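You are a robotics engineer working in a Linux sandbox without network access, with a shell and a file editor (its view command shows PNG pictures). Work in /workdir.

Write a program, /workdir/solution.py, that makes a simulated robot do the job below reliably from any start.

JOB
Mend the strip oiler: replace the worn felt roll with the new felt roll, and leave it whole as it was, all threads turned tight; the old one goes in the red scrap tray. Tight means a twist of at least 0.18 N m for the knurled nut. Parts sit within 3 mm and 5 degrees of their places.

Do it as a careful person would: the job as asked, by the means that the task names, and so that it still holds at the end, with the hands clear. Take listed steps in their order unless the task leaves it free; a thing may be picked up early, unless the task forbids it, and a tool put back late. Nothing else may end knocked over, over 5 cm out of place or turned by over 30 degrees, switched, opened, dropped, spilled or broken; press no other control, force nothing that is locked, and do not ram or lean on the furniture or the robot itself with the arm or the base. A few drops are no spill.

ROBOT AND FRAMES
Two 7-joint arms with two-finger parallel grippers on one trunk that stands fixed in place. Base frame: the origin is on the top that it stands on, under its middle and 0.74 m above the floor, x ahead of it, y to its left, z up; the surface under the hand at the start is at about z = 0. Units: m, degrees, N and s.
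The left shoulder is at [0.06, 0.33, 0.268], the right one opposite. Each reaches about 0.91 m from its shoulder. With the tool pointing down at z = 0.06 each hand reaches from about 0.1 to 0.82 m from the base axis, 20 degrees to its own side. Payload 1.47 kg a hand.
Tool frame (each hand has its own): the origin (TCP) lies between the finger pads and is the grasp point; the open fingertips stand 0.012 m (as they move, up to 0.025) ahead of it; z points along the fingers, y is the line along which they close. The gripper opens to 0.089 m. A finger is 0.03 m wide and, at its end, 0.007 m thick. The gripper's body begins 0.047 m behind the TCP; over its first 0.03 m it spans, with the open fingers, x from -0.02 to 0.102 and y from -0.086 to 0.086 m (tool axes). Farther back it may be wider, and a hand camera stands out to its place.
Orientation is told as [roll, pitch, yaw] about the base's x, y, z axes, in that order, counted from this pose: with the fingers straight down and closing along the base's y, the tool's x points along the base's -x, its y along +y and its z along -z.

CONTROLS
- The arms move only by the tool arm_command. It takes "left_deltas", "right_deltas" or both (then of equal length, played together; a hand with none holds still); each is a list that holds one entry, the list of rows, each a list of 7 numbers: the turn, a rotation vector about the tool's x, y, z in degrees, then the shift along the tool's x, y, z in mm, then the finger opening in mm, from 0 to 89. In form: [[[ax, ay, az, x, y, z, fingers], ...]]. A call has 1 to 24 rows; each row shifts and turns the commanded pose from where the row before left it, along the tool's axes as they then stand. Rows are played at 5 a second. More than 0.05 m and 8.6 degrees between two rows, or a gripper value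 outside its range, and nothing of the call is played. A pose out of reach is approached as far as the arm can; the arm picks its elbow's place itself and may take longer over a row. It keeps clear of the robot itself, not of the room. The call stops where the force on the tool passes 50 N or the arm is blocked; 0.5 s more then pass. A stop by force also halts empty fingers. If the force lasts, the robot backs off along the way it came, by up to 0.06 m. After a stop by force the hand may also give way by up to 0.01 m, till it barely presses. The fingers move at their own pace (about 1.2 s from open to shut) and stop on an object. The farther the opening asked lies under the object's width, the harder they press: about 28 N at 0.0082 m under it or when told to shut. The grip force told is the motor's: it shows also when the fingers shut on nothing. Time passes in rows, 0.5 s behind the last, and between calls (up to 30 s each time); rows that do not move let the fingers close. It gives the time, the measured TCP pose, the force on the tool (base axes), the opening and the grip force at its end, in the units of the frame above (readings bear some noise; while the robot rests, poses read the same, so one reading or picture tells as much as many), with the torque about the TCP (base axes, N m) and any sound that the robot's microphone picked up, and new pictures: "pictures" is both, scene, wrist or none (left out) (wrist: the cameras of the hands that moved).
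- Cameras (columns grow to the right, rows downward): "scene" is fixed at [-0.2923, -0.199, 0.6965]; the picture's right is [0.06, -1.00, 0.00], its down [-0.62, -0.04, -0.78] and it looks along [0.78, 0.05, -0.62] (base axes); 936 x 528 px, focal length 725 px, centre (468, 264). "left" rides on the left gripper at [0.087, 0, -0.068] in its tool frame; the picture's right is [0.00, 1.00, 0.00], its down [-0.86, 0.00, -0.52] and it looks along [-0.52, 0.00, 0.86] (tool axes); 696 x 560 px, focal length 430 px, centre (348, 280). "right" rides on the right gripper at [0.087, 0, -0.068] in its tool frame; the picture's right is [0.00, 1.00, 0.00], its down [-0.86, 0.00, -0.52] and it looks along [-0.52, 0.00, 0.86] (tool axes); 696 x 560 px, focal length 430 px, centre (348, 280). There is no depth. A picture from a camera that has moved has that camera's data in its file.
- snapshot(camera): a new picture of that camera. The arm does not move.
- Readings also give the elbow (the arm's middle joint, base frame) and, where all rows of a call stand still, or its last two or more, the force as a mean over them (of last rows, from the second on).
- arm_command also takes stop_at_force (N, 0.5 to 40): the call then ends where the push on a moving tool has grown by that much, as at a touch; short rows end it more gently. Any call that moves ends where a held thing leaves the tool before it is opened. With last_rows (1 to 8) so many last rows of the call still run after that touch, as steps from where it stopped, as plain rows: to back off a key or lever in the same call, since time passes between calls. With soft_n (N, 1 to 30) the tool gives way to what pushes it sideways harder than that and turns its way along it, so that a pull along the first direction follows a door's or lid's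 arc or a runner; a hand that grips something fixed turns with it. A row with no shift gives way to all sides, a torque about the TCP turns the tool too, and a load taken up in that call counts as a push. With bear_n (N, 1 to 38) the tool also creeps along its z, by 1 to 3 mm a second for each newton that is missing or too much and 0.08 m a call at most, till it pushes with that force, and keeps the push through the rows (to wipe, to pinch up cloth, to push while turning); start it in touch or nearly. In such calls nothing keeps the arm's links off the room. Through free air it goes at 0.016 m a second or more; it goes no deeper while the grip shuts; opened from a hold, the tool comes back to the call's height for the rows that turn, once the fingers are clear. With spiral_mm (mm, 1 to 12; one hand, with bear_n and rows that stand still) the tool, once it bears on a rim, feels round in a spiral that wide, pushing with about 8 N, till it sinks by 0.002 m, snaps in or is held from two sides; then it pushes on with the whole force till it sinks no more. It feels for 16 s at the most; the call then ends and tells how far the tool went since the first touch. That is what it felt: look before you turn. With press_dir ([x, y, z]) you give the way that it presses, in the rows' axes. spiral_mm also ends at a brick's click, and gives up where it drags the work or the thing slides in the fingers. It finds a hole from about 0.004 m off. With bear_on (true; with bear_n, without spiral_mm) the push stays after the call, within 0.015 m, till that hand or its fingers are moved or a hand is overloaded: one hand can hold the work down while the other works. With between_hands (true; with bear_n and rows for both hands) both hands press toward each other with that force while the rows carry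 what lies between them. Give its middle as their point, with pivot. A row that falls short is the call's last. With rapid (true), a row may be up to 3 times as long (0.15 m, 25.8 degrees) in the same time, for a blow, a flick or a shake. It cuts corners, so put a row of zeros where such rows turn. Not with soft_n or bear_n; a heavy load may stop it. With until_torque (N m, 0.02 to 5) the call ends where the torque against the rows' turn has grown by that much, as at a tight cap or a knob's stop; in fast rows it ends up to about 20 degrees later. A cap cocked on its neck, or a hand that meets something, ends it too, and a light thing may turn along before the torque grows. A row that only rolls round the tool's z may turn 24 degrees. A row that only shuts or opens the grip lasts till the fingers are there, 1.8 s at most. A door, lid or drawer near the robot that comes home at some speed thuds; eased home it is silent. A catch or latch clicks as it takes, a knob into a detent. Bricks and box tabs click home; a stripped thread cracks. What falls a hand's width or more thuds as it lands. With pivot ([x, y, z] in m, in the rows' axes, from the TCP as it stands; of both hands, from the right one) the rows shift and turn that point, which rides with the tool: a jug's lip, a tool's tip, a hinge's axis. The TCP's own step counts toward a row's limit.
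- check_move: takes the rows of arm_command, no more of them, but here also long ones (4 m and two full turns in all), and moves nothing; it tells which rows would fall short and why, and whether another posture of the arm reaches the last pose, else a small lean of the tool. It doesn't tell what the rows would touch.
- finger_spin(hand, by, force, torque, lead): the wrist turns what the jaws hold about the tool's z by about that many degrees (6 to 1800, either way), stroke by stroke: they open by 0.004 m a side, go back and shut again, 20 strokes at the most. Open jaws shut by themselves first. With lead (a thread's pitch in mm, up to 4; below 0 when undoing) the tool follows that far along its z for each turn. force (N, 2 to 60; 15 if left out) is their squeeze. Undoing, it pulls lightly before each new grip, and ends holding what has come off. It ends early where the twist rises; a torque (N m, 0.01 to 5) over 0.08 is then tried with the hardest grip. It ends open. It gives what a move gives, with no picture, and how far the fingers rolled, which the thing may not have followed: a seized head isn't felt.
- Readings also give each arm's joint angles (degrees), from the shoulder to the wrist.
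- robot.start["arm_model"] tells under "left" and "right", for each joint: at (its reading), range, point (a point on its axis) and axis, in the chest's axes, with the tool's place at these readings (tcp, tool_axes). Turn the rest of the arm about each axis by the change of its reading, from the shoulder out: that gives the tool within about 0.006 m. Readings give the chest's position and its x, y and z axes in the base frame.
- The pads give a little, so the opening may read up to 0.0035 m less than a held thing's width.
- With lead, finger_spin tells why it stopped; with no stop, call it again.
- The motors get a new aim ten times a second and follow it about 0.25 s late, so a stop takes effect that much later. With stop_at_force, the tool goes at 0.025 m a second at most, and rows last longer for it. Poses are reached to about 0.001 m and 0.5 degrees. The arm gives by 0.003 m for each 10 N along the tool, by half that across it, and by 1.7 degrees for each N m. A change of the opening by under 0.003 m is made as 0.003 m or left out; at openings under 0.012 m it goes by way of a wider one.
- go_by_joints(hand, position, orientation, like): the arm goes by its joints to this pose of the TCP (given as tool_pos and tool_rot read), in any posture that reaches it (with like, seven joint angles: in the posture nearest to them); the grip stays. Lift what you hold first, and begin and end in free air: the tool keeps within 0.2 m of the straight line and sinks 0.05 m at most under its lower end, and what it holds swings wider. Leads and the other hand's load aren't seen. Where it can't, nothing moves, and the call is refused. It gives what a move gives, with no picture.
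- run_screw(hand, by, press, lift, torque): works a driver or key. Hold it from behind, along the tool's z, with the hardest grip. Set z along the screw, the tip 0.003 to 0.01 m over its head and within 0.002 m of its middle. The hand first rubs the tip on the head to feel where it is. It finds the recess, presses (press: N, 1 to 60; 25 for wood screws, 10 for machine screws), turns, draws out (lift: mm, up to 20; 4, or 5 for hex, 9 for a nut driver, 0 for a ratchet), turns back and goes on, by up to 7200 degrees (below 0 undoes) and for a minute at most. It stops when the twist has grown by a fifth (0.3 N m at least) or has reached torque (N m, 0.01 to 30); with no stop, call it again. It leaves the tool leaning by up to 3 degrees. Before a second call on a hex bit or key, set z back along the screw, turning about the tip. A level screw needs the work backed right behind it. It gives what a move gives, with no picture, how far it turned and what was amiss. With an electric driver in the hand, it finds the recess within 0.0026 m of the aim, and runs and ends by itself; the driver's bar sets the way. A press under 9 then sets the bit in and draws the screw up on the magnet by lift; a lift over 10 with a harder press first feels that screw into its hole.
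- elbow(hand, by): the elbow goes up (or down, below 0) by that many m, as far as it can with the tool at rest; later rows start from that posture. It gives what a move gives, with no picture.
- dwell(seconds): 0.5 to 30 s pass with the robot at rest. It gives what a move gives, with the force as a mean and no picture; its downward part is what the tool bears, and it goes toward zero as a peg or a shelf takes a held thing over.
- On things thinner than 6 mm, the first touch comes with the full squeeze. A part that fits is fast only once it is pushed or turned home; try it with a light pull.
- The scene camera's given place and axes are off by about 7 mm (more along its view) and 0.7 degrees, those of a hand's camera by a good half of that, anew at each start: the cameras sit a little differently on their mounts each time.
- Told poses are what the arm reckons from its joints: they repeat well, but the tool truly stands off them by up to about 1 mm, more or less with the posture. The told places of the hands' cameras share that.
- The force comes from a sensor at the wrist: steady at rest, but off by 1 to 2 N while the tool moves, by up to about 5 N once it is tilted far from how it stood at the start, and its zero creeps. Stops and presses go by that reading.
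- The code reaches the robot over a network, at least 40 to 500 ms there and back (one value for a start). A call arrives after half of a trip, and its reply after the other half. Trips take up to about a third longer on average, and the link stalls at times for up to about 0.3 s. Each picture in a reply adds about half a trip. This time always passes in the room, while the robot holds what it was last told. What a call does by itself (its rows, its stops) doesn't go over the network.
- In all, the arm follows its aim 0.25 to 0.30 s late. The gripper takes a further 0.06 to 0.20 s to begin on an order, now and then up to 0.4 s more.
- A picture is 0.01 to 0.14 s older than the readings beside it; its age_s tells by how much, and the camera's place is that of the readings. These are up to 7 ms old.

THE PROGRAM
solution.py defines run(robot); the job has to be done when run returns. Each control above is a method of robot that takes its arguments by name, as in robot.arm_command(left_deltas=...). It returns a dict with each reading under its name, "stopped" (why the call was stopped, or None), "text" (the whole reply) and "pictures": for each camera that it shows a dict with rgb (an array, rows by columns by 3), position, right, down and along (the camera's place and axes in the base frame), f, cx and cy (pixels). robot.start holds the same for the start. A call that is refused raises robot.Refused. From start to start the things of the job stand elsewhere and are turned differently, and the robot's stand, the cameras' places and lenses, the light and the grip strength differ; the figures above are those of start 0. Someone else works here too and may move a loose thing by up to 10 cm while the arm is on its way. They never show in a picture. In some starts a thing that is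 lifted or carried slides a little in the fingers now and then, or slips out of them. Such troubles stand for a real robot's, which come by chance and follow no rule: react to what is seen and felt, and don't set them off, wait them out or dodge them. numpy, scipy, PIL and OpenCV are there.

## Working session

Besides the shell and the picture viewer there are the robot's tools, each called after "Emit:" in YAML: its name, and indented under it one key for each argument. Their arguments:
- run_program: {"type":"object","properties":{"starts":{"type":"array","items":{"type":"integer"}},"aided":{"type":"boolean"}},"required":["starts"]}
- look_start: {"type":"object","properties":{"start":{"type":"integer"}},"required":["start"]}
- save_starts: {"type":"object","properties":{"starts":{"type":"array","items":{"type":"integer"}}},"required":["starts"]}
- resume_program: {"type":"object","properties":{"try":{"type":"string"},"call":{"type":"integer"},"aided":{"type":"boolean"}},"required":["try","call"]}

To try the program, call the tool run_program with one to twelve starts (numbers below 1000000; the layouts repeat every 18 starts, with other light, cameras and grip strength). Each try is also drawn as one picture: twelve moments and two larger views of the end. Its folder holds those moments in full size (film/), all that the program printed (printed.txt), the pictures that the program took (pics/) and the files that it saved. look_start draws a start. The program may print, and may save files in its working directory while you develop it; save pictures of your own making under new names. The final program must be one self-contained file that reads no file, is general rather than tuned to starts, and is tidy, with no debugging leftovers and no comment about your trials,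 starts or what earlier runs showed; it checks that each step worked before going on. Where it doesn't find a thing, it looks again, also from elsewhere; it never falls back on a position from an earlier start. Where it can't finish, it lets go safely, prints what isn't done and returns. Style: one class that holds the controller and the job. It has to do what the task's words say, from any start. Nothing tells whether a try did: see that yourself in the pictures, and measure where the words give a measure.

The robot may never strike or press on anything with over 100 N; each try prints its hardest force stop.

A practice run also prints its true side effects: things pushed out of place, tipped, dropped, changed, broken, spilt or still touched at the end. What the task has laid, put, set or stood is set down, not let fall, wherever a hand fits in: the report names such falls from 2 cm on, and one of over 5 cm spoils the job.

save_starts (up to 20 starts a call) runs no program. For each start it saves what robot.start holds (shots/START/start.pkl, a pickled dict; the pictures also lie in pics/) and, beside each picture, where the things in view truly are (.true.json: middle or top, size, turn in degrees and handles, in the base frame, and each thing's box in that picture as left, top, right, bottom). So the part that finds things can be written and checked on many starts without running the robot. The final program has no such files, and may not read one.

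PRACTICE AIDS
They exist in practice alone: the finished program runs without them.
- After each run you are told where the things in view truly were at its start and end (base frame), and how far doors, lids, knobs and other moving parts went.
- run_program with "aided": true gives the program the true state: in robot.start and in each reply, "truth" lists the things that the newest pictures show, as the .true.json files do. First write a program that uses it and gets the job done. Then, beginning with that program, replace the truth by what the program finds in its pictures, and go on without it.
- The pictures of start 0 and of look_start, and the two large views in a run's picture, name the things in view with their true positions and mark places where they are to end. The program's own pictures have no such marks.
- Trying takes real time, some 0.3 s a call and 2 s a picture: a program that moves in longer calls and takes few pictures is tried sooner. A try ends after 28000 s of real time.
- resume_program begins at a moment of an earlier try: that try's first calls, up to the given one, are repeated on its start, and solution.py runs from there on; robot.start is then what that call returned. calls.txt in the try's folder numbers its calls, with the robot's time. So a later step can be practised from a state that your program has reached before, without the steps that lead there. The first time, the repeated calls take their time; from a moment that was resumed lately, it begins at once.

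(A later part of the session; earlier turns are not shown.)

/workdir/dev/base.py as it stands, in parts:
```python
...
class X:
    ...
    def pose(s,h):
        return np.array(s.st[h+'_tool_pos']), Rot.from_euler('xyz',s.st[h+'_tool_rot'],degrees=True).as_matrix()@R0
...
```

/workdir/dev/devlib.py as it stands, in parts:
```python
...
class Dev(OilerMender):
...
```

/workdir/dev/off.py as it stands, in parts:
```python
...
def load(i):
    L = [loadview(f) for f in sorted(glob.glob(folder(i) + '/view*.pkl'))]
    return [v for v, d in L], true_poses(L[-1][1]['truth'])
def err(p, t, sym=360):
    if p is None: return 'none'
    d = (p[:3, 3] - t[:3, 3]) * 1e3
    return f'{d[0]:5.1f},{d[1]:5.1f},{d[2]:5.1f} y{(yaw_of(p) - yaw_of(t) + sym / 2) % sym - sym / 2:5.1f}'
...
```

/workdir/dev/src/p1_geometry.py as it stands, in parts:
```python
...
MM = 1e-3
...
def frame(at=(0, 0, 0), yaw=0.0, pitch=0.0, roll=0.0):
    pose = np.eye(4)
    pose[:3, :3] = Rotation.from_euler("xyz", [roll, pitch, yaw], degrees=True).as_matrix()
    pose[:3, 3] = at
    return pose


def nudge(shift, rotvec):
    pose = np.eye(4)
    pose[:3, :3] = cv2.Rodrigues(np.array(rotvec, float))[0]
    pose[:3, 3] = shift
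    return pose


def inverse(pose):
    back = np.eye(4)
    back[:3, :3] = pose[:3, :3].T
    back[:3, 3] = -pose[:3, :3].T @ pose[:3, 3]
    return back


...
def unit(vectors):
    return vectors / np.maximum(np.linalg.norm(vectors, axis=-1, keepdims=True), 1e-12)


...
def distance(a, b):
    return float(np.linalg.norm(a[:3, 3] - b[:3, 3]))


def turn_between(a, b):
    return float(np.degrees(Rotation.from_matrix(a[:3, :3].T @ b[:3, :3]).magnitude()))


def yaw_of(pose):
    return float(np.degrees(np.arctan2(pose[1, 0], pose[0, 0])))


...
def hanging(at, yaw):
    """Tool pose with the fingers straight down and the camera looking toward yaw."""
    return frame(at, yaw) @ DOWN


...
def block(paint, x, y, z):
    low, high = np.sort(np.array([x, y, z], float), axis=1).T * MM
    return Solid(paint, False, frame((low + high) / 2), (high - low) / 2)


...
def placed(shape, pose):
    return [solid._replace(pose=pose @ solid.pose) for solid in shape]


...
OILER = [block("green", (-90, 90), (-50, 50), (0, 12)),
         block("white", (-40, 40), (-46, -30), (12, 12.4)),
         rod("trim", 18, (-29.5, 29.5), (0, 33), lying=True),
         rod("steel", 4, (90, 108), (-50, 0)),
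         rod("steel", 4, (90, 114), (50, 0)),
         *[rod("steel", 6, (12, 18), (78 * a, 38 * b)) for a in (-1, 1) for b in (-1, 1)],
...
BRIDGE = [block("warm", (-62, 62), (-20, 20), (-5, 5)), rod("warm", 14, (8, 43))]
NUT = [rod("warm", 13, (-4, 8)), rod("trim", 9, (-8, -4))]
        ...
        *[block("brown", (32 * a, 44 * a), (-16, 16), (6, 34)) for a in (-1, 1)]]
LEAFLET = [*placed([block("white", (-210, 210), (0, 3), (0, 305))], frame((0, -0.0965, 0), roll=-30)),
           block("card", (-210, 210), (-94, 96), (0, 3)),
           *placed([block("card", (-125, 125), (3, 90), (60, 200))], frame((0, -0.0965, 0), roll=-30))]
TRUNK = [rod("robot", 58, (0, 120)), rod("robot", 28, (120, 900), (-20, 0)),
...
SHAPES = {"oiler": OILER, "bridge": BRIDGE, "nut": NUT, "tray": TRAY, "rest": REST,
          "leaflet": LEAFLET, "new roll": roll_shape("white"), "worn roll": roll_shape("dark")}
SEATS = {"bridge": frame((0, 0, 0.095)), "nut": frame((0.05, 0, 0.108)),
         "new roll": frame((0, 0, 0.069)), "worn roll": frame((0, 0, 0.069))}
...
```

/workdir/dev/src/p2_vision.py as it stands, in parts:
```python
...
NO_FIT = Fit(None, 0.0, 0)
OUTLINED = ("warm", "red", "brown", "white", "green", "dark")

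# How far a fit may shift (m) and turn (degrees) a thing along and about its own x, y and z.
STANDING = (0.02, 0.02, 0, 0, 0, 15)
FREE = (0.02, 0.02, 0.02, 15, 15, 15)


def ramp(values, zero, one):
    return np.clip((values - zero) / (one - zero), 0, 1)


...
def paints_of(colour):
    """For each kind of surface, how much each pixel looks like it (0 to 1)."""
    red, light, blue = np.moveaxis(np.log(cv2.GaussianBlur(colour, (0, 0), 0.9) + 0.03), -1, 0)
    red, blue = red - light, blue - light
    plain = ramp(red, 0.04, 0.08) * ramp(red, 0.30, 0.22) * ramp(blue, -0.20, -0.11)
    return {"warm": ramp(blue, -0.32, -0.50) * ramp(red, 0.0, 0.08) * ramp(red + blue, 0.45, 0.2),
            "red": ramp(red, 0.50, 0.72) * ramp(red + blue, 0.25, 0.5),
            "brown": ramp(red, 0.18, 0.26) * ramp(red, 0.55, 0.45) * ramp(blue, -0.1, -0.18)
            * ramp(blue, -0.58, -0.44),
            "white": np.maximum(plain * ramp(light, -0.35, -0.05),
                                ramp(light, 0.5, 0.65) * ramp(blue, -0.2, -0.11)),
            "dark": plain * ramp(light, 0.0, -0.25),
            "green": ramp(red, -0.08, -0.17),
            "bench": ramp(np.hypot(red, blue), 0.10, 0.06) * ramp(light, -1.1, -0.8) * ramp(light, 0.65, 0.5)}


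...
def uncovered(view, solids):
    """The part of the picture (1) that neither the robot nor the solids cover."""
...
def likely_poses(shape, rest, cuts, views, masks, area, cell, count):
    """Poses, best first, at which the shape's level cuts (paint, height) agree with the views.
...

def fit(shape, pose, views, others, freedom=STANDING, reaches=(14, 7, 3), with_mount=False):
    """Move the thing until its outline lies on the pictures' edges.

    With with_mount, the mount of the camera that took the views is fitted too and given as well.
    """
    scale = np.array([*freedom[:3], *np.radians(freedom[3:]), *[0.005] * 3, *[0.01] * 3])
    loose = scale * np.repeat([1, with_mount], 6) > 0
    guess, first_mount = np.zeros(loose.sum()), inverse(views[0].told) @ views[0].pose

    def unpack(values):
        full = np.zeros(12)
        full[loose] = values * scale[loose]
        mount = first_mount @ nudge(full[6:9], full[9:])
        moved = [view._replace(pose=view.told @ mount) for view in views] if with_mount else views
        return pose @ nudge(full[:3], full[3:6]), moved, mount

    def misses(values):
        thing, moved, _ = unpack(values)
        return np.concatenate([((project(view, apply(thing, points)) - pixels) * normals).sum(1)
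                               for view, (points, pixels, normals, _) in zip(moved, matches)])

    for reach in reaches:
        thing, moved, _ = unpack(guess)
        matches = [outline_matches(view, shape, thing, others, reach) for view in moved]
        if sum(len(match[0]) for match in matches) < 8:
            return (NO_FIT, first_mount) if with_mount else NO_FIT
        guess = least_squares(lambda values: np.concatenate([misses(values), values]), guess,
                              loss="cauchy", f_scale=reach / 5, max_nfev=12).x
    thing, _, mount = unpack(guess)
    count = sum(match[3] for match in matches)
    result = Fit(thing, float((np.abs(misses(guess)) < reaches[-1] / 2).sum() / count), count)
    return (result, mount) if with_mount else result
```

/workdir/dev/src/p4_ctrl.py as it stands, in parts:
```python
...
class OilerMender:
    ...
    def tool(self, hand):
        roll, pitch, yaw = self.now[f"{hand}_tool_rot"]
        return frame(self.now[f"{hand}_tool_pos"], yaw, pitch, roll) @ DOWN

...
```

```bash
cd /workdir/dev; cat > t9.py <<'E'
exec(open('off.py').read())
AREA=((0.0,0.85),(-0.65,0.6))
def rank(C,t,sym,d,a):
    ok=[k for k,(s,p) in enumerate(C) if distance(p,t)<d and abs((yaw_of(p)-yaw_of(t)+sym/2)%sym-sym/2)<a]
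    bad=[s for k,(s,p) in enumerate(C) if distance(p,t)>.05 or (sym==360 and k not in ok)]
    return f'#{ok[0]} {C[ok[0]][0]:.2f}/{max(bad+[0]):.2f} d{distance(C[ok[0]][1],t)*1e3:3.0f}' if ok else 'MISS             '
for i in map(int,sys.argv[1:]):
    V,T=load(i); W=V[:6]
    masks=[uncovered(v,[]) for v in W]; o=[]
    for v in W: v.paints['paper']=cv2.morphologyEx(cv2.blur(v.paints['white'],(5,5)),cv2.MORPH_CLOSE,np.ones((61,61),np.uint8))
    P=[s._replace(paint='paper') for s in LEAFLET]
    Q=[LEAFLET[0]._replace(paint='paper')]
    for sh,zs in ((P,(.002,.12)),(P,(.002,.1,.2)),(Q,(.005,.1)),(Q,(.005,.1,.2)),(P[:2],(.002,.03,.1,.2))):
        o.append(rank(likely_poses(sh,frame(),[('paper',z) for z in zs],W,masks,AREA,.01,10),T['leaflet'],360,.04,12))
    print(f'{i:2}',' | '.join(o))
E
export OMP_NUM_THREADS=1; (python t9.py 0 1 2 3 4 5 6 7 8 > o1.txt &  python t9.py 9 10 11 12 13 14 15 16 17 > o2.txt; wait); cat o1.txt o2.txt
```

```text
 0 #0 0.74/0.66 d  4 | #0 0.69/0.62 d 11 | #0 0.62/0.58 d 20 | #0 0.61/0.43 d 20 | #0 0.64/0.46 d 11
 1 #0 0.71/0.63 d  9 | #0 0.67/0.60 d  6 | #0 0.58/0.53 d 20 | #0 0.57/0.43 d  6 | #0 0.61/0.45 d  6
 2 #0 0.65/0.63 d 13 | #0 0.59/0.57 d 20 | #0 0.58/0.50 d 28 | #0 0.54/0.39 d 27 | #0 0.58/0.46 d 17
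 3 #1 0.59/0.62 d 13 | #1 0.49/0.53 d 35 | #0 0.51/0.44 d 17 | #1 0.38/0.40 d 10 | #0 0.46/0.45 d  8
 4 #0 0.72/0.63 d  5 | #0 0.68/0.61 d  5 | #0 0.62/0.58 d  5 | #0 0.61/0.43 d  5 | #0 0.64/0.45 d  5
 5 #0 0.72/0.64 d  9 | #0 0.69/0.63 d  9 | #0 0.63/0.57 d 13 | #0 0.62/0.44 d 13 | #0 0.65/0.46 d 13
 6 #0 0.67/0.61 d  6 | #0 0.65/0.62 d  7 | #0 0.64/0.56 d 20 | #0 0.59/0.43 d 15 | #0 0.62/0.45 d 15
 7 #0 0.69/0.61 d  9 | #0 0.65/0.60 d  8 | #0 0.59/0.53 d 21 | #0 0.57/0.42 d 21 | #0 0.60/0.44 d 12
 8 #0 0.68/0.61 d 10 | #0 0.63/0.59 d  4 | #0 0.60/0.51 d 16 | #0 0.56/0.41 d 16 | #0 0.60/0.44 d  9
 9 #0 0.67/0.59 d 21 | #0 0.61/0.58 d  9 | #0 0.61/0.50 d 13 | #0 0.56/0.41 d 13 | #0 0.60/0.44 d 13
10 #0 0.61/0.59 d  9 | #0 0.56/0.55 d 27 | #0 0.55/0.49 d 17 | #0 0.52/0.38 d 17 | #0 0.54/0.45 d 17
11 #0 0.72/0.66 d 11 | #0 0.67/0.63 d  1 | #0 0.57/0.54 d 22 | #0 0.55/0.39 d 14 | #0 0.60/0.46 d 11
12 #0 0.66/0.62 d  5 | #0 0.66/0.62 d  5 | #0 0.64/0.58 d 25 | #0 0.61/0.44 d 11 | #0 0.64/0.45 d 11
13 #0 0.68/0.61 d 10 | #0 0.65/0.62 d  1 | #0 0.63/0.55 d 15 | #0 0.60/0.45 d 15 | #0 0.62/0.46 d 15
14 #0 0.67/0.59 d 10 | #0 0.63/0.58 d 16 | #0 0.62/0.53 d 16 | #0 0.61/0.43 d 16 | #0 0.63/0.44 d 16
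15 #0 0.58/0.55 d  8 | #0 0.57/0.53 d  8 | #0 0.59/0.46 d 17 | #0 0.55/0.41 d 17 | #0 0.59/0.45 d  8
16 #0 0.70/0.65 d  6 | #0 0.66/0.60 d  4 | #0 0.58/0.54 d 18 | #0 0.58/0.42 d 13 | #0 0.62/0.45 d  4
17 #0 0.66/0.61 d  6 | #0 0.63/0.58 d  8 | #0 0.59/0.50 d 21 | #0 0.56/0.41 d 15 | #0 0.60/0.44 d 15
```

```bash
cd /workdir/dev; cat > exp.py <<'E'

GRIPS={}
def run(robot):
    m = Dev(robot)
    print(m.now['right_tool_pos'], m.now['right_elbow'], m.now['left_tool_pos'], m.now['left_elbow'])
    for goal in (hanging((.2,.16,.2),-44), hanging((.215,.122,.03),69), hanging((.215,.122,.03),249), hanging((.15,.05,.03),249),hanging((.12,-.1,.03),249)):
        st=inverse(m.tool('right'))@goal
        row=[*np.degrees(Rotation.from_matrix(st[:3,:3]).as_rotvec()),*st[:3,3]/MM,89]
        r=robot.check_move(right_deltas=[[[float(x) for x in row]]])
        print({k:v for k,v in r.items() if not k.startswith(('left','right','chest','truth','pict'))})
E
cat src/p1_geometry.py src/p2_vision.py src/p3_motion.py src/p4_ctrl.py devlib.py exp.py > ../solution.py; tail -3 ../runs/010_start13/calls.txt | cut -c1-300
```

```text
30 62.6 s arm_command
31 62.7 s snapshot
32 65.3 s arm_command
```

Emit:
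resume_program:
  try: "010_start13"
  call: 32

```text
start 13: the program ran to its end; ended at 66 s after 5 calls; force stops 0; side effects: none; picture: runs/011_start13/film.png
truly, at the start (base frame, m): new felt roll middle [0.215, 0.122, 0.018], turned 69.0 degrees; oiler bridge middle [0.315, -0.076, 0.114], turned -43.0 degrees; knurled nut middle [0.352, -0.11, 0.108], turned -43.0 degrees; worn felt roll middle [0.315, -0.076, 0.069], turned -43.0 degrees; scrap top [0.346, -0.272, 0.004], turned -66.0 degrees; leaflet middle [0.49, 0.009, 0.133], turned -48.0 degrees; red scrap tray middle [0.346, -0.272, 0.015], turned -66.0 degrees
truly, at the end (base frame, m): new felt roll middle [0.215, 0.122, 0.018], turned 69.0 degrees; oiler bridge middle [0.315, -0.076, 0.114], turned -43.0 degrees; worn felt roll middle [0.315, -0.076, 0.069], turned -43.0 degrees; scrap top [0.346, -0.272, 0.004], turned -66.0 degrees; roll rest middle [0.14, 0.059, 0.017], turned -43.0 degrees; leaflet middle [0.49, 0.009, 0.133], turned -48.0 degrees
[0.2004, 0.1271, 0.2004] [0.089, -0.2661, 0.557] [0.3297, 0.4566, 0.4101] [-0.0389, 0.2821, 0.545]
{'stopped': None, 'text': 'right hand would fall short: row 1 (row 1: the arm would meet the other arm; short by 0.033 m and 0.0 degrees; no clear posture reaches the last pose from here; it does with the tool turned by [0.0, 15.0, 0.0] degrees about the base axes)'}
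{'stopped': None, 'text': 'every row is in reach', 'every row is in reach': ''}
{'stopped': None, 'text': 'every row is in reach', 'every row is in reach': ''}
{'stopped': None, 'text': 'every row is in reach', 'every row is in reach': ''}
{'stopped': None, 'text': 'every row is in reach', 'every row is in reach': ''}
```

```bash
cd /workdir/dev; python - <<'E'
s=open('src/p1_geometry.py').read()
s=s.replace('''LEAFLET = [*placed([block("white", (-210, 210), (0, 3), (0, 305))]''','''LEAFLET = [*placed([block("paper", (-210, 210), (0, 3), (0, 305))]''')
s=s.replace('''block("card", (-210, 210), (-94, 96), (0, 3)),''','''block("paper", (-210, 210), (-94, 96), (0, 3)),''')
s=s.replace('''*placed([block("card", (-125, 125)''','''*placed([block("trim", (-125, 125)''')
s=s.replace('''def inverse(pose):''','''def turned(pose, axis, degrees):
    """The pose turned about an axis (in base axes) through its own origin."""
    result = pose.copy()
    result[:3, :3] = cv2.Rodrigues(np.radians(degrees) * unit(np.array(axis, float)))[0] @ pose[:3, :3]
    return result


def inverse(pose):''')
open('src/p1_geometry.py','w').write(s)
s=open('src/p2_vision.py').read()
s=s.replace('''OUTLINED = ("warm", "red", "brown", "white", "green", "dark")''','''OUTLINED = ("warm", "red", "brown", "white", "paper", "green", "dark")''')
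s=s.replace('''    return {"warm": ramp''','''    white = np.maximum(plain * ramp(light, -0.35, -0.05), ramp(light, 0.5, 0.65) * ramp(blue, -0.2, -0.11))
    return {"warm": ramp''')
s=s.replace('''            "white": np.maximum(plain * ramp(light, -0.35, -0.05),
                                ramp(light, 0.5, 0.65) * ramp(blue, -0.2, -0.11)),
''','''            "white": white,
            "paper": cv2.morphologyEx(cv2.blur(white, (5, 5)), cv2.MORPH_CLOSE, np.ones((61, 61), np.uint8)),
''')
s=s.replace('''# How far a fit may shift (m) and turn (degrees) a thing along and about its own x, y and z.''','''# How far a fit may shift (m) and turn (degrees) a thing along and about x, y and z.''')
s=s.replace('''FREE = (0.02, 0.02, 0.02, 15, 15, 15)
''','''FREE = (0.02, 0.02, 0.02, 15, 15, 15)
FIXED = (0, 0, 0, 0, 0, 0)
''')
s=s.replace('''reaches=(14, 7, 3), with_mount=False):''','''reaches=(14, 7, 3), axes=np.eye(3), with_mount=False):''')
s=s.replace('''    With with_mount, the mount''','''    The freedom counts along the given axes. With with_mount, the mount''')
s=s.replace('''        return pose @ nudge(full[:3], full[3:6]), moved, mount
''','''        own = pose[:3, :3].T @ axes
        return pose @ nudge(own @ full[:3], own @ full[3:6]), moved, mount
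''')
open('src/p2_vision.py','w').write(s)
E
cat > t10.py <<'E'
exec(open('off.py').read())
AREA=((0.0,0.85),(-0.65,0.6))
WHOLE=OILER+placed(BRIDGE,SEATS['bridge'])+placed(NUT,SEATS['nut'])
def best(shape,rest,cuts,cell,W,known,n=4):
    masks=[uncovered(v,known) for v in W]
    R=[fit(shape,p,W,known,reaches=(30,14,7)) for s,p in likely_poses(shape,rest,cuts,W,masks,AREA,cell,n)]
    return max(R,key=lambda r:r.support*r.count/(r.count+60))
def remount(V,m): return [v._replace(pose=v.told@m) for v in V]
for i in map(int,sys.argv[1:]):
    V,T=load(i); W=V[:6]; C=V[6:10]
    L=best(LEAFLET,frame(),[('paper',z) for z in (.002,.03,.1,.2)],.01,W,[])
    known=placed(LEAFLET,L.pose)
    O=best(WHOLE,frame(),[('warm',.098),('warm',.125),('green',.01)],.005,W,known)
    t0=time.time()
    R=[fit(WHOLE,O.pose@frame(yaw=y),C,known,reaches=(30,16,8,4,3),with_mount=True) for y in (0,180)]
    (F,m),(G,_)=sorted(R,key=lambda r:-r[0].support)
    B=[v for v in W if v.hand!=C[0].hand]
    FB,mb=fit(WHOLE,F.pose,B,known,FIXED,reaches=(16,8,4,3),with_mount=True)
    A=remount([v for v in V[:10] if v.hand==C[0].hand],m)+remount(B,mb)
    print(f'{i:2} leaf {L.support:.2f} {err(L.pose,T["leaflet"])} | oiler {O.support:.2f} {err(O.pose,T["oiler"])} | cal {C[0].hand[0]} {F.support:.2f}/{G.support:.2f} n{F.count} {err(F.pose,T["oiler"])} m{(m[:3,3]*1e3).round(1)} {turn_between(m,np.eye(4)):.1f} | B {FB.support:.2f} {time.time()-t0:.1f}s')
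    known+=placed(WHOLE,F.pose)
    L=fit(LEAFLET,L.pose,A,known[3:],reaches=(14,7,4)); o=f'      leaf {L.support:.2f} {err(L.pose,T["leaflet"])}'
    for name,rest,cuts,cell in (('tray',frame(),[('red',.003),('red',.02)],.006),('rest',frame(),[('brown',.004)],.005),('new roll',frame((0,0,.018)),[('white',.022)],.004)):
        r=best(SHAPES[name],rest,cuts,cell,A,known,3); known+=placed(SHAPES[name],r.pose); o+=f' | {name} {r.support:.2f} {err(r.pose,T[name],180)}'
    print(o)
E
export OMP_NUM_THREADS=1; (python t10.py 0 1 2 3 4 5 6 7 8 > o1.txt &  python t10.py 9 10 11 12 13 14 15 16 17 > o2.txt; wait); cat o1.txt o2.txt
```

```text
 0 leaf 0.63  -3.3, -0.3,  0.0 y -0.1 | oiler 0.81  -0.9,  1.6,  0.0 y -1.0 | cal r 0.90/0.75 n1019   0.3, -0.2,  0.0 y -0.5 m[-2.8 -4.6 -2.3] 0.7 | B 0.79 1.0s
      leaf 0.45   0.2,  0.6,  0.0 y -0.1 | tray 0.96  -0.8, -1.1,  0.0 y -0.4 | rest 0.91  -0.4,  1.3,  0.0 y -1.0 | new roll 0.87  -0.0,  0.4,  0.0 y  0.3
 1 leaf 0.60   0.4,  1.5,  0.0 y  0.1 | oiler 0.79  -1.2,  1.8,  0.0 y  1.0 | cal l 0.88/0.71 n1038  -0.3, -0.2,  0.0 y  0.8 m[-1.7  3.  -9.6] 0.4 | B 0.73 1.0s
      leaf 0.39   0.1,  0.6,  0.0 y -0.1 | tray 0.96  -1.7, -2.0,  0.0 y  1.0 | rest 0.96  -1.1,  3.2,  0.0 y  1.1 | new roll 0.86   0.4,  0.2,  0.0 y  0.3
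 2 leaf 0.64  -2.1,  1.6,  0.0 y -0.1 | oiler 0.67   1.8,  3.9, -0.0 y  0.3 | cal l 0.90/0.71 n1002  -0.1,  0.6, -0.0 y  0.2 m[ 1.2  2.8 -9.8] 0.6 | B 0.82 0.9s
      leaf 0.66  -1.1, -0.9,  0.0 y  0.4 | tray 0.94  -1.5,  0.6,  0.0 y -0.3 | rest 0.97   0.5,  0.9,  0.0 y  0.4 | new roll 0.89  -0.9,  0.6,  0.0 y -0.4
 3 leaf 0.62   1.9, -0.4,  0.0 y -0.4 | oiler 0.66  -1.0, -1.8,  0.0 y  0.2 | cal r 0.87/0.65 n1073  -0.4,  0.2,  0.0 y  0.5 m[-5.3 -0.4 -0.4] 0.5 | B 0.82 0.9s
      leaf 0.54  -0.1,  0.2,  0.0 y  0.0 | tray 0.91  -0.6, -0.1,  0.0 y  0.4 | rest 0.96   1.6,  1.0,  0.0 y  0.9 | new roll 0.79  -0.1, -0.7,  0.0 y  0.5
 4 leaf 0.53   0.5, -3.4,  0.0 y -0.0 | oiler 0.76  -3.1, -1.4,  0.0 y  0.0 | cal r 0.88/0.71 n1028   0.0, -0.5,  0.0 y  0.0 m[-1.6  2.9  1.2] 0.2 | B 0.76 0.9s
      leaf 0.39   1.5,  0.2,  0.0 y  0.4 | tray 0.98  -0.3, -1.4,  0.0 y  0.3 | rest 0.88  -1.1,  0.1,  0.0 y -0.4 | new roll 0.89   0.1, -1.9,  0.0 y  0.2
 5 leaf 0.48   1.8, -2.2,  0.0 y  1.6 | oiler 0.65   4.0, -0.1, -0.0 y  0.7 | cal r 0.85/0.67 n1044  -0.0,  0.0, -0.0 y  0.1 m[5.5 2.4 1.9] 0.8 | B 0.81 1.1s
      leaf 0.46  -0.6, -0.2,  0.0 y  0.6 | tray 0.95  -1.6, -0.7,  0.0 y  0.1 | rest 0.92  -0.6,  1.2,  0.0 y -0.1 | new roll 0.95   0.4,  0.1,  0.0 y -0.1
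 6 leaf 0.52   1.6, -4.4,  0.0 y  0.8 | oiler 0.49   2.8,  1.6,  0.0 y -3.3 | cal r 0.92/0.74 n998  -1.3,  0.4,  0.0 y  0.3 m[ 4.7  3.5 -5.9] 0.4 | B 0.86 1.1s
      leaf 0.46   0.4, -0.2,  0.0 y  0.1 | tray 0.95   0.2, -0.4,  0.0 y -0.3 | rest 0.94  -2.0,  0.1,  0.0 y  0.1 | new roll 0.66  -1.3, -1.4,  0.0 y  0.9
 7 leaf 0.41  -0.0,  0.7,  0.0 y -0.1 | oiler 0.56   0.8,  1.6,  0.0 y  0.4 | cal r 0.90/0.75 n1036   0.7, -0.7,  0.0 y  0.1 m[-0.2 -1.6 -2.4] 0.7 | B 0.88 1.1s
      leaf 0.46  -0.9,  1.5,  0.0 y  0.6 | tray 0.97   0.7, -1.5,  0.0 y  0.0 | rest 0.94  -1.0,  0.3,  0.0 y  0.4 | new roll 0.93  -0.5,  0.1,  0.0 y -0.1
 8 leaf 0.66  -3.4,  1.5,  0.0 y  0.6 | oiler 0.89  -1.6,  0.2,  0.0 y  0.1 | cal r 0.87/0.69 n1007  -0.7, -0.9,  0.0 y  0.2 m[-1.6  2.2 -2.5] 0.4 | B 0.85 1.1s
      leaf 0.59  -2.7,  1.7,  0.0 y  0.5 | tray 0.90   1.1, -1.0,  0.0 y  0.5 | rest 0.75  -3.2, -2.2,  0.0 y -0.7 | new roll 0.83  -5.9, -1.1, -5.0 y -2.1
 9 leaf 0.44   7.0, -0.7,  0.0 y -1.1 | oiler 0.54   6.1, -1.0,  0.0 y -0.1 | cal l 0.90/0.73 n1032  -0.2, -0.4,  0.0 y -0.8 m[-0.8 -0.  -0.4] 0.9 | B 0.79 1.0s
      leaf 0.43  -1.1, -3.7,  0.0 y -0.4 | tray 0.85  -2.1,  0.7,  0.0 y -0.1 | rest 0.87   1.9, -1.3,  0.0 y -0.9 | new roll 0.79  -0.3,  0.2,  0.0 y -0.5
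10 leaf 0.64  -2.0, -1.4,  0.0 y -1.3 | oiler 0.60   0.2, -0.8,  0.0 y  2.7 | cal r 0.87/0.68 n1007   0.0, -0.4,  0.0 y  0.2 m[ 2.5  0.6 -3. ] 0.1 | B 0.84 0.9s
      leaf 0.61  -1.9, -1.1,  0.0 y -0.6 | tray 0.92  -0.4, -1.0,  0.0 y  0.3 | rest 0.96   1.3, -0.4,  0.0 y  0.8 | new roll 0.92   0.6,  0.4,  0.0 y -0.1
11 leaf 0.37   5.8, -2.0,  0.0 y  0.9 | oiler 0.47   4.8,  7.1, -0.0 y -0.7 | cal r 0.88/0.70 n1021   0.2, -0.0, -0.0 y -1.1 m[6.1 1.9 4.4] 0.6 | B 0.77 0.9s
      leaf 0.47   4.5, -1.0,  0.0 y -0.8 | tray 0.97  -0.1, -2.7,  0.0 y -0.7 | rest 0.87   0.9,  3.3,  0.0 y -0.9 | new roll 0.80   0.7,  1.3,  0.0 y -0.3
12 leaf 0.56  -2.9, -0.8,  0.0 y -0.1 | oiler 0.60  -2.4, -0.3,  0.0 y  0.1 | cal r 0.89/0.72 n1002  -0.5,  0.1,  0.0 y -0.2 m[ 0.6  6.3 -5.3] 0.2 | B 0.78 0.9s
      leaf 0.51  -0.4,  0.5,  0.0 y -0.3 | tray 0.95  -1.3, -0.1,  0.0 y -0.2 | rest 0.89  -1.0,  1.7,  0.0 y -0.4 | new roll 0.92   0.0,  1.3,  0.0 y -0.8
13 leaf 0.55   1.8, -1.0,  0.0 y  0.0 | oiler 0.69   0.8, -1.2,  0.0 y -0.0 | cal r 0.88/0.71 n1018   0.5, -0.0,  0.0 y  0.2 m[ 2.4  1.5 -2.2] 0.3 | B 0.87 0.9s
      leaf 0.44   0.8, -0.2,  0.0 y -0.5 | tray 0.97   0.7, -0.5,  0.0 y -0.2 | rest 0.96  -0.3, -0.2,  0.0 y -0.2 | new roll 0.89  -0.2, -0.7, -0.0 y  0.2
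14 leaf 0.60   1.1,  2.9,  0.0 y  0.3 | oiler 0.78   0.2,  0.5, -0.0 y  0.4 | cal r 0.86/0.70 n1069  -0.5,  0.3, -0.0 y  0.1 m[ 4.5 -2.5  5.2] 0.3 | B 0.81 1.1s
      leaf 0.54  -0.9, -0.0,  0.0 y -0.1 | tray 0.97  -1.2,  0.1,  0.0 y -0.0 | rest 0.96   0.4,  1.5,  0.0 y -0.0 | new roll 0.74  -2.0,  1.6,  0.0 y  0.0
15 leaf 0.59  -3.2,  2.4,  0.0 y  0.2 | oiler 0.61  -1.1,  3.0,  0.0 y  0.8 | cal l 0.92/0.71 n1029  -0.2,  0.6,  0.0 y  0.9 m[ 0.3 -1.  -4.1] 0.7 | B 0.81 1.3s
      leaf 0.49  -0.0, -0.1,  0.0 y  0.3 | tray 0.94  -1.0, -0.5,  0.0 y  0.4 | rest 0.96   0.7,  3.5,  0.0 y  1.1 | new roll 0.83   2.0,  0.9, -0.0 y  0.9
16 leaf 0.44  -0.2, -0.6,  0.0 y  1.4 | oiler 0.65  -0.9,  0.7, -0.0 y -0.4 | cal r 0.88/0.72 n1076   0.4,  0.7, -0.0 y-10.3 m[17.1 -3.6  6.4] 10.2 | B 0.31 1.7sTraceback (most recent call last):
  File "/workdir/dev/t10.py", line 24, in <module>
    r=best(SHAPES[name],rest,cuts,cell,A,known,3); known+=placed(SHAPES[name],r.pose); o+=f' | {name} {r.support:.2f} {err(r.pose,T[name],180)}'
                                                          ~~~~~~^^^^^^^^^^^^^^^^^^^^^
  File "<string>", line 110, in placed
ValueError: matmul: Input operand 0 does not have enough dimensions (has 0, gufunc core with signature (n?,k),(k,m?)->(n?,m?) requires 1)
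```

```bash
cd /workdir/dev; python - <<'E'
s=open('src/p2_vision.py').read()
s=s.replace('''        guess = least_squares(lambda values: np.concatenate([misses(values), values]), guess,
                              loss="cauchy", f_scale=reach / 5, max_nfev=12).x
''','''        guess = least_squares(costs, guess, args=(reach / 5,), max_nfev=12).x
''')
s=s.replace('''    for reach in reaches:
        thing, moved, _ = unpack(guess)''','''    def costs(values, usual):
        miss = misses(values) / usual
        return np.concatenate([usual * np.sign(miss) * np.sqrt(np.log1p(miss ** 2)), values])

    for reach in reaches:
        thing, moved, _ = unpack(guess)''')
open('src/p2_vision.py','w').write(s)
s=open('t10.py').read()
s=s.replace("C=V[6:10]","C=V[6:10]; C=C+[v for v in W if v.hand==C[0].hand]")
s=s[:s.index("    known+=placed(WHOLE,F.pose)")]
open('t10.py','w').write(s)
E
export OMP_NUM_THREADS=1; (python t10.py 0 1 2 3 4 5 6 7 8 > o1.txt &  python t10.py 9 10 11 12 13 14 15 16 17 > o2.txt; wait); cat o1.txt o2.txt | cut -c1-3,75-
```

```text
 0 0 | cal r 0.88/0.73 n1452   0.2, -0.1,  0.0 y -0.3 m[-3.1 -4.4 -2.3] 0.7 | B 0.79 1.3s
 1 9 | cal l 0.88/0.72 n1481  -0.3, -0.2,  0.0 y  0.1 m[-0.9  2.5 -9.8] 0.7 | B 0.76 1.3s
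 2 4 | cal l 0.89/0.72 n1447  -0.1,  0.6, -0.0 y  0.1 m[  1.2   1.9 -10.1] 0.4 | B 0.82 1.3s
 3 2 | cal r 0.87/0.66 n1455  -0.3,  0.2,  0.0 y  0.2 m[-4.8 -1.  -0.5] 0.5 | B 0.82 1.4s
 4 1 | cal r 0.88/0.71 n1480  -0.0, -0.5,  0.0 y  0.1 m[-1.5  3.2  1.4] 0.2 | B 0.76 1.4s
 5 7 | cal r 0.87/0.70 n1502  -0.0,  0.0, -0.0 y  0.2 m[5.7 2.1 1.8] 0.7 | B 0.82 1.5s
 6 3 | cal r 0.89/0.74 n1426  -1.3,  0.4,  0.0 y  0.2 m[ 5.1  4.1 -5.6] 0.3 | B 0.86 1.5s
 7 5 | cal r 0.91/0.76 n1466   0.7, -0.7,  0.0 y -0.1 m[ 0.4 -1.7 -2.4] 0.7 | B 0.89 1.4s
 8 1 | cal r 0.87/0.72 n1440  -0.8, -0.8,  0.0 y -0.8 m[ 0.2  1.4 -3. ] 1.1 | B 0.88 1.6s
 9 1 | cal l 0.89/0.74 n1453  -0.2, -0.4,  0.0 y -0.5 m[-1.9  0.3 -0.1] 0.6 | B 0.82 1.3s
10 7 | cal r 0.87/0.69 n1339   0.1, -0.4,  0.0 y  0.4 m[ 1.5  0.2 -2.9] 0.3 | B 0.86 1.3s
11 6 | cal r 0.88/0.71 n1458   0.2, -0.0, -0.0 y -0.2 m[4.8 1.9 4.4] 0.6 | B 0.74 1.3s
12 1 | cal r 0.89/0.72 n1442  -0.5,  0.1,  0.0 y  0.3 m[-0.1  6.4 -5.3] 0.3 | B 0.80 1.4s
13 0 | cal r 0.86/0.71 n1433   0.5, -0.0,  0.0 y  0.3 m[ 2.4  1.7 -2.2] 0.3 | B 0.88 1.4s
14 4 | cal r 0.86/0.70 n1516  -0.6,  0.3, -0.0 y  0.4 m[ 4.  -2.4  5.2] 0.4 | B 0.78 1.5s
15 6 | cal l 0.91/0.72 n1479  -0.1,  0.7,  0.0 y  0.5 m[ 1.1 -1.4 -4.1] 0.7 | B 0.80 1.5s
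16 4 | cal r 0.88/0.72 n1528   0.4,  0.8, -0.0 y  0.0 m[-3.2 -4.1  6. ] 0.2 | B 0.79 1.4s
17 2 | cal r 0.88/0.72 n1531  -0.2,  0.5,  0.0 y -0.2 m[2.1 1.2 6.7] 0.1 | B 0.86 1.8s
```

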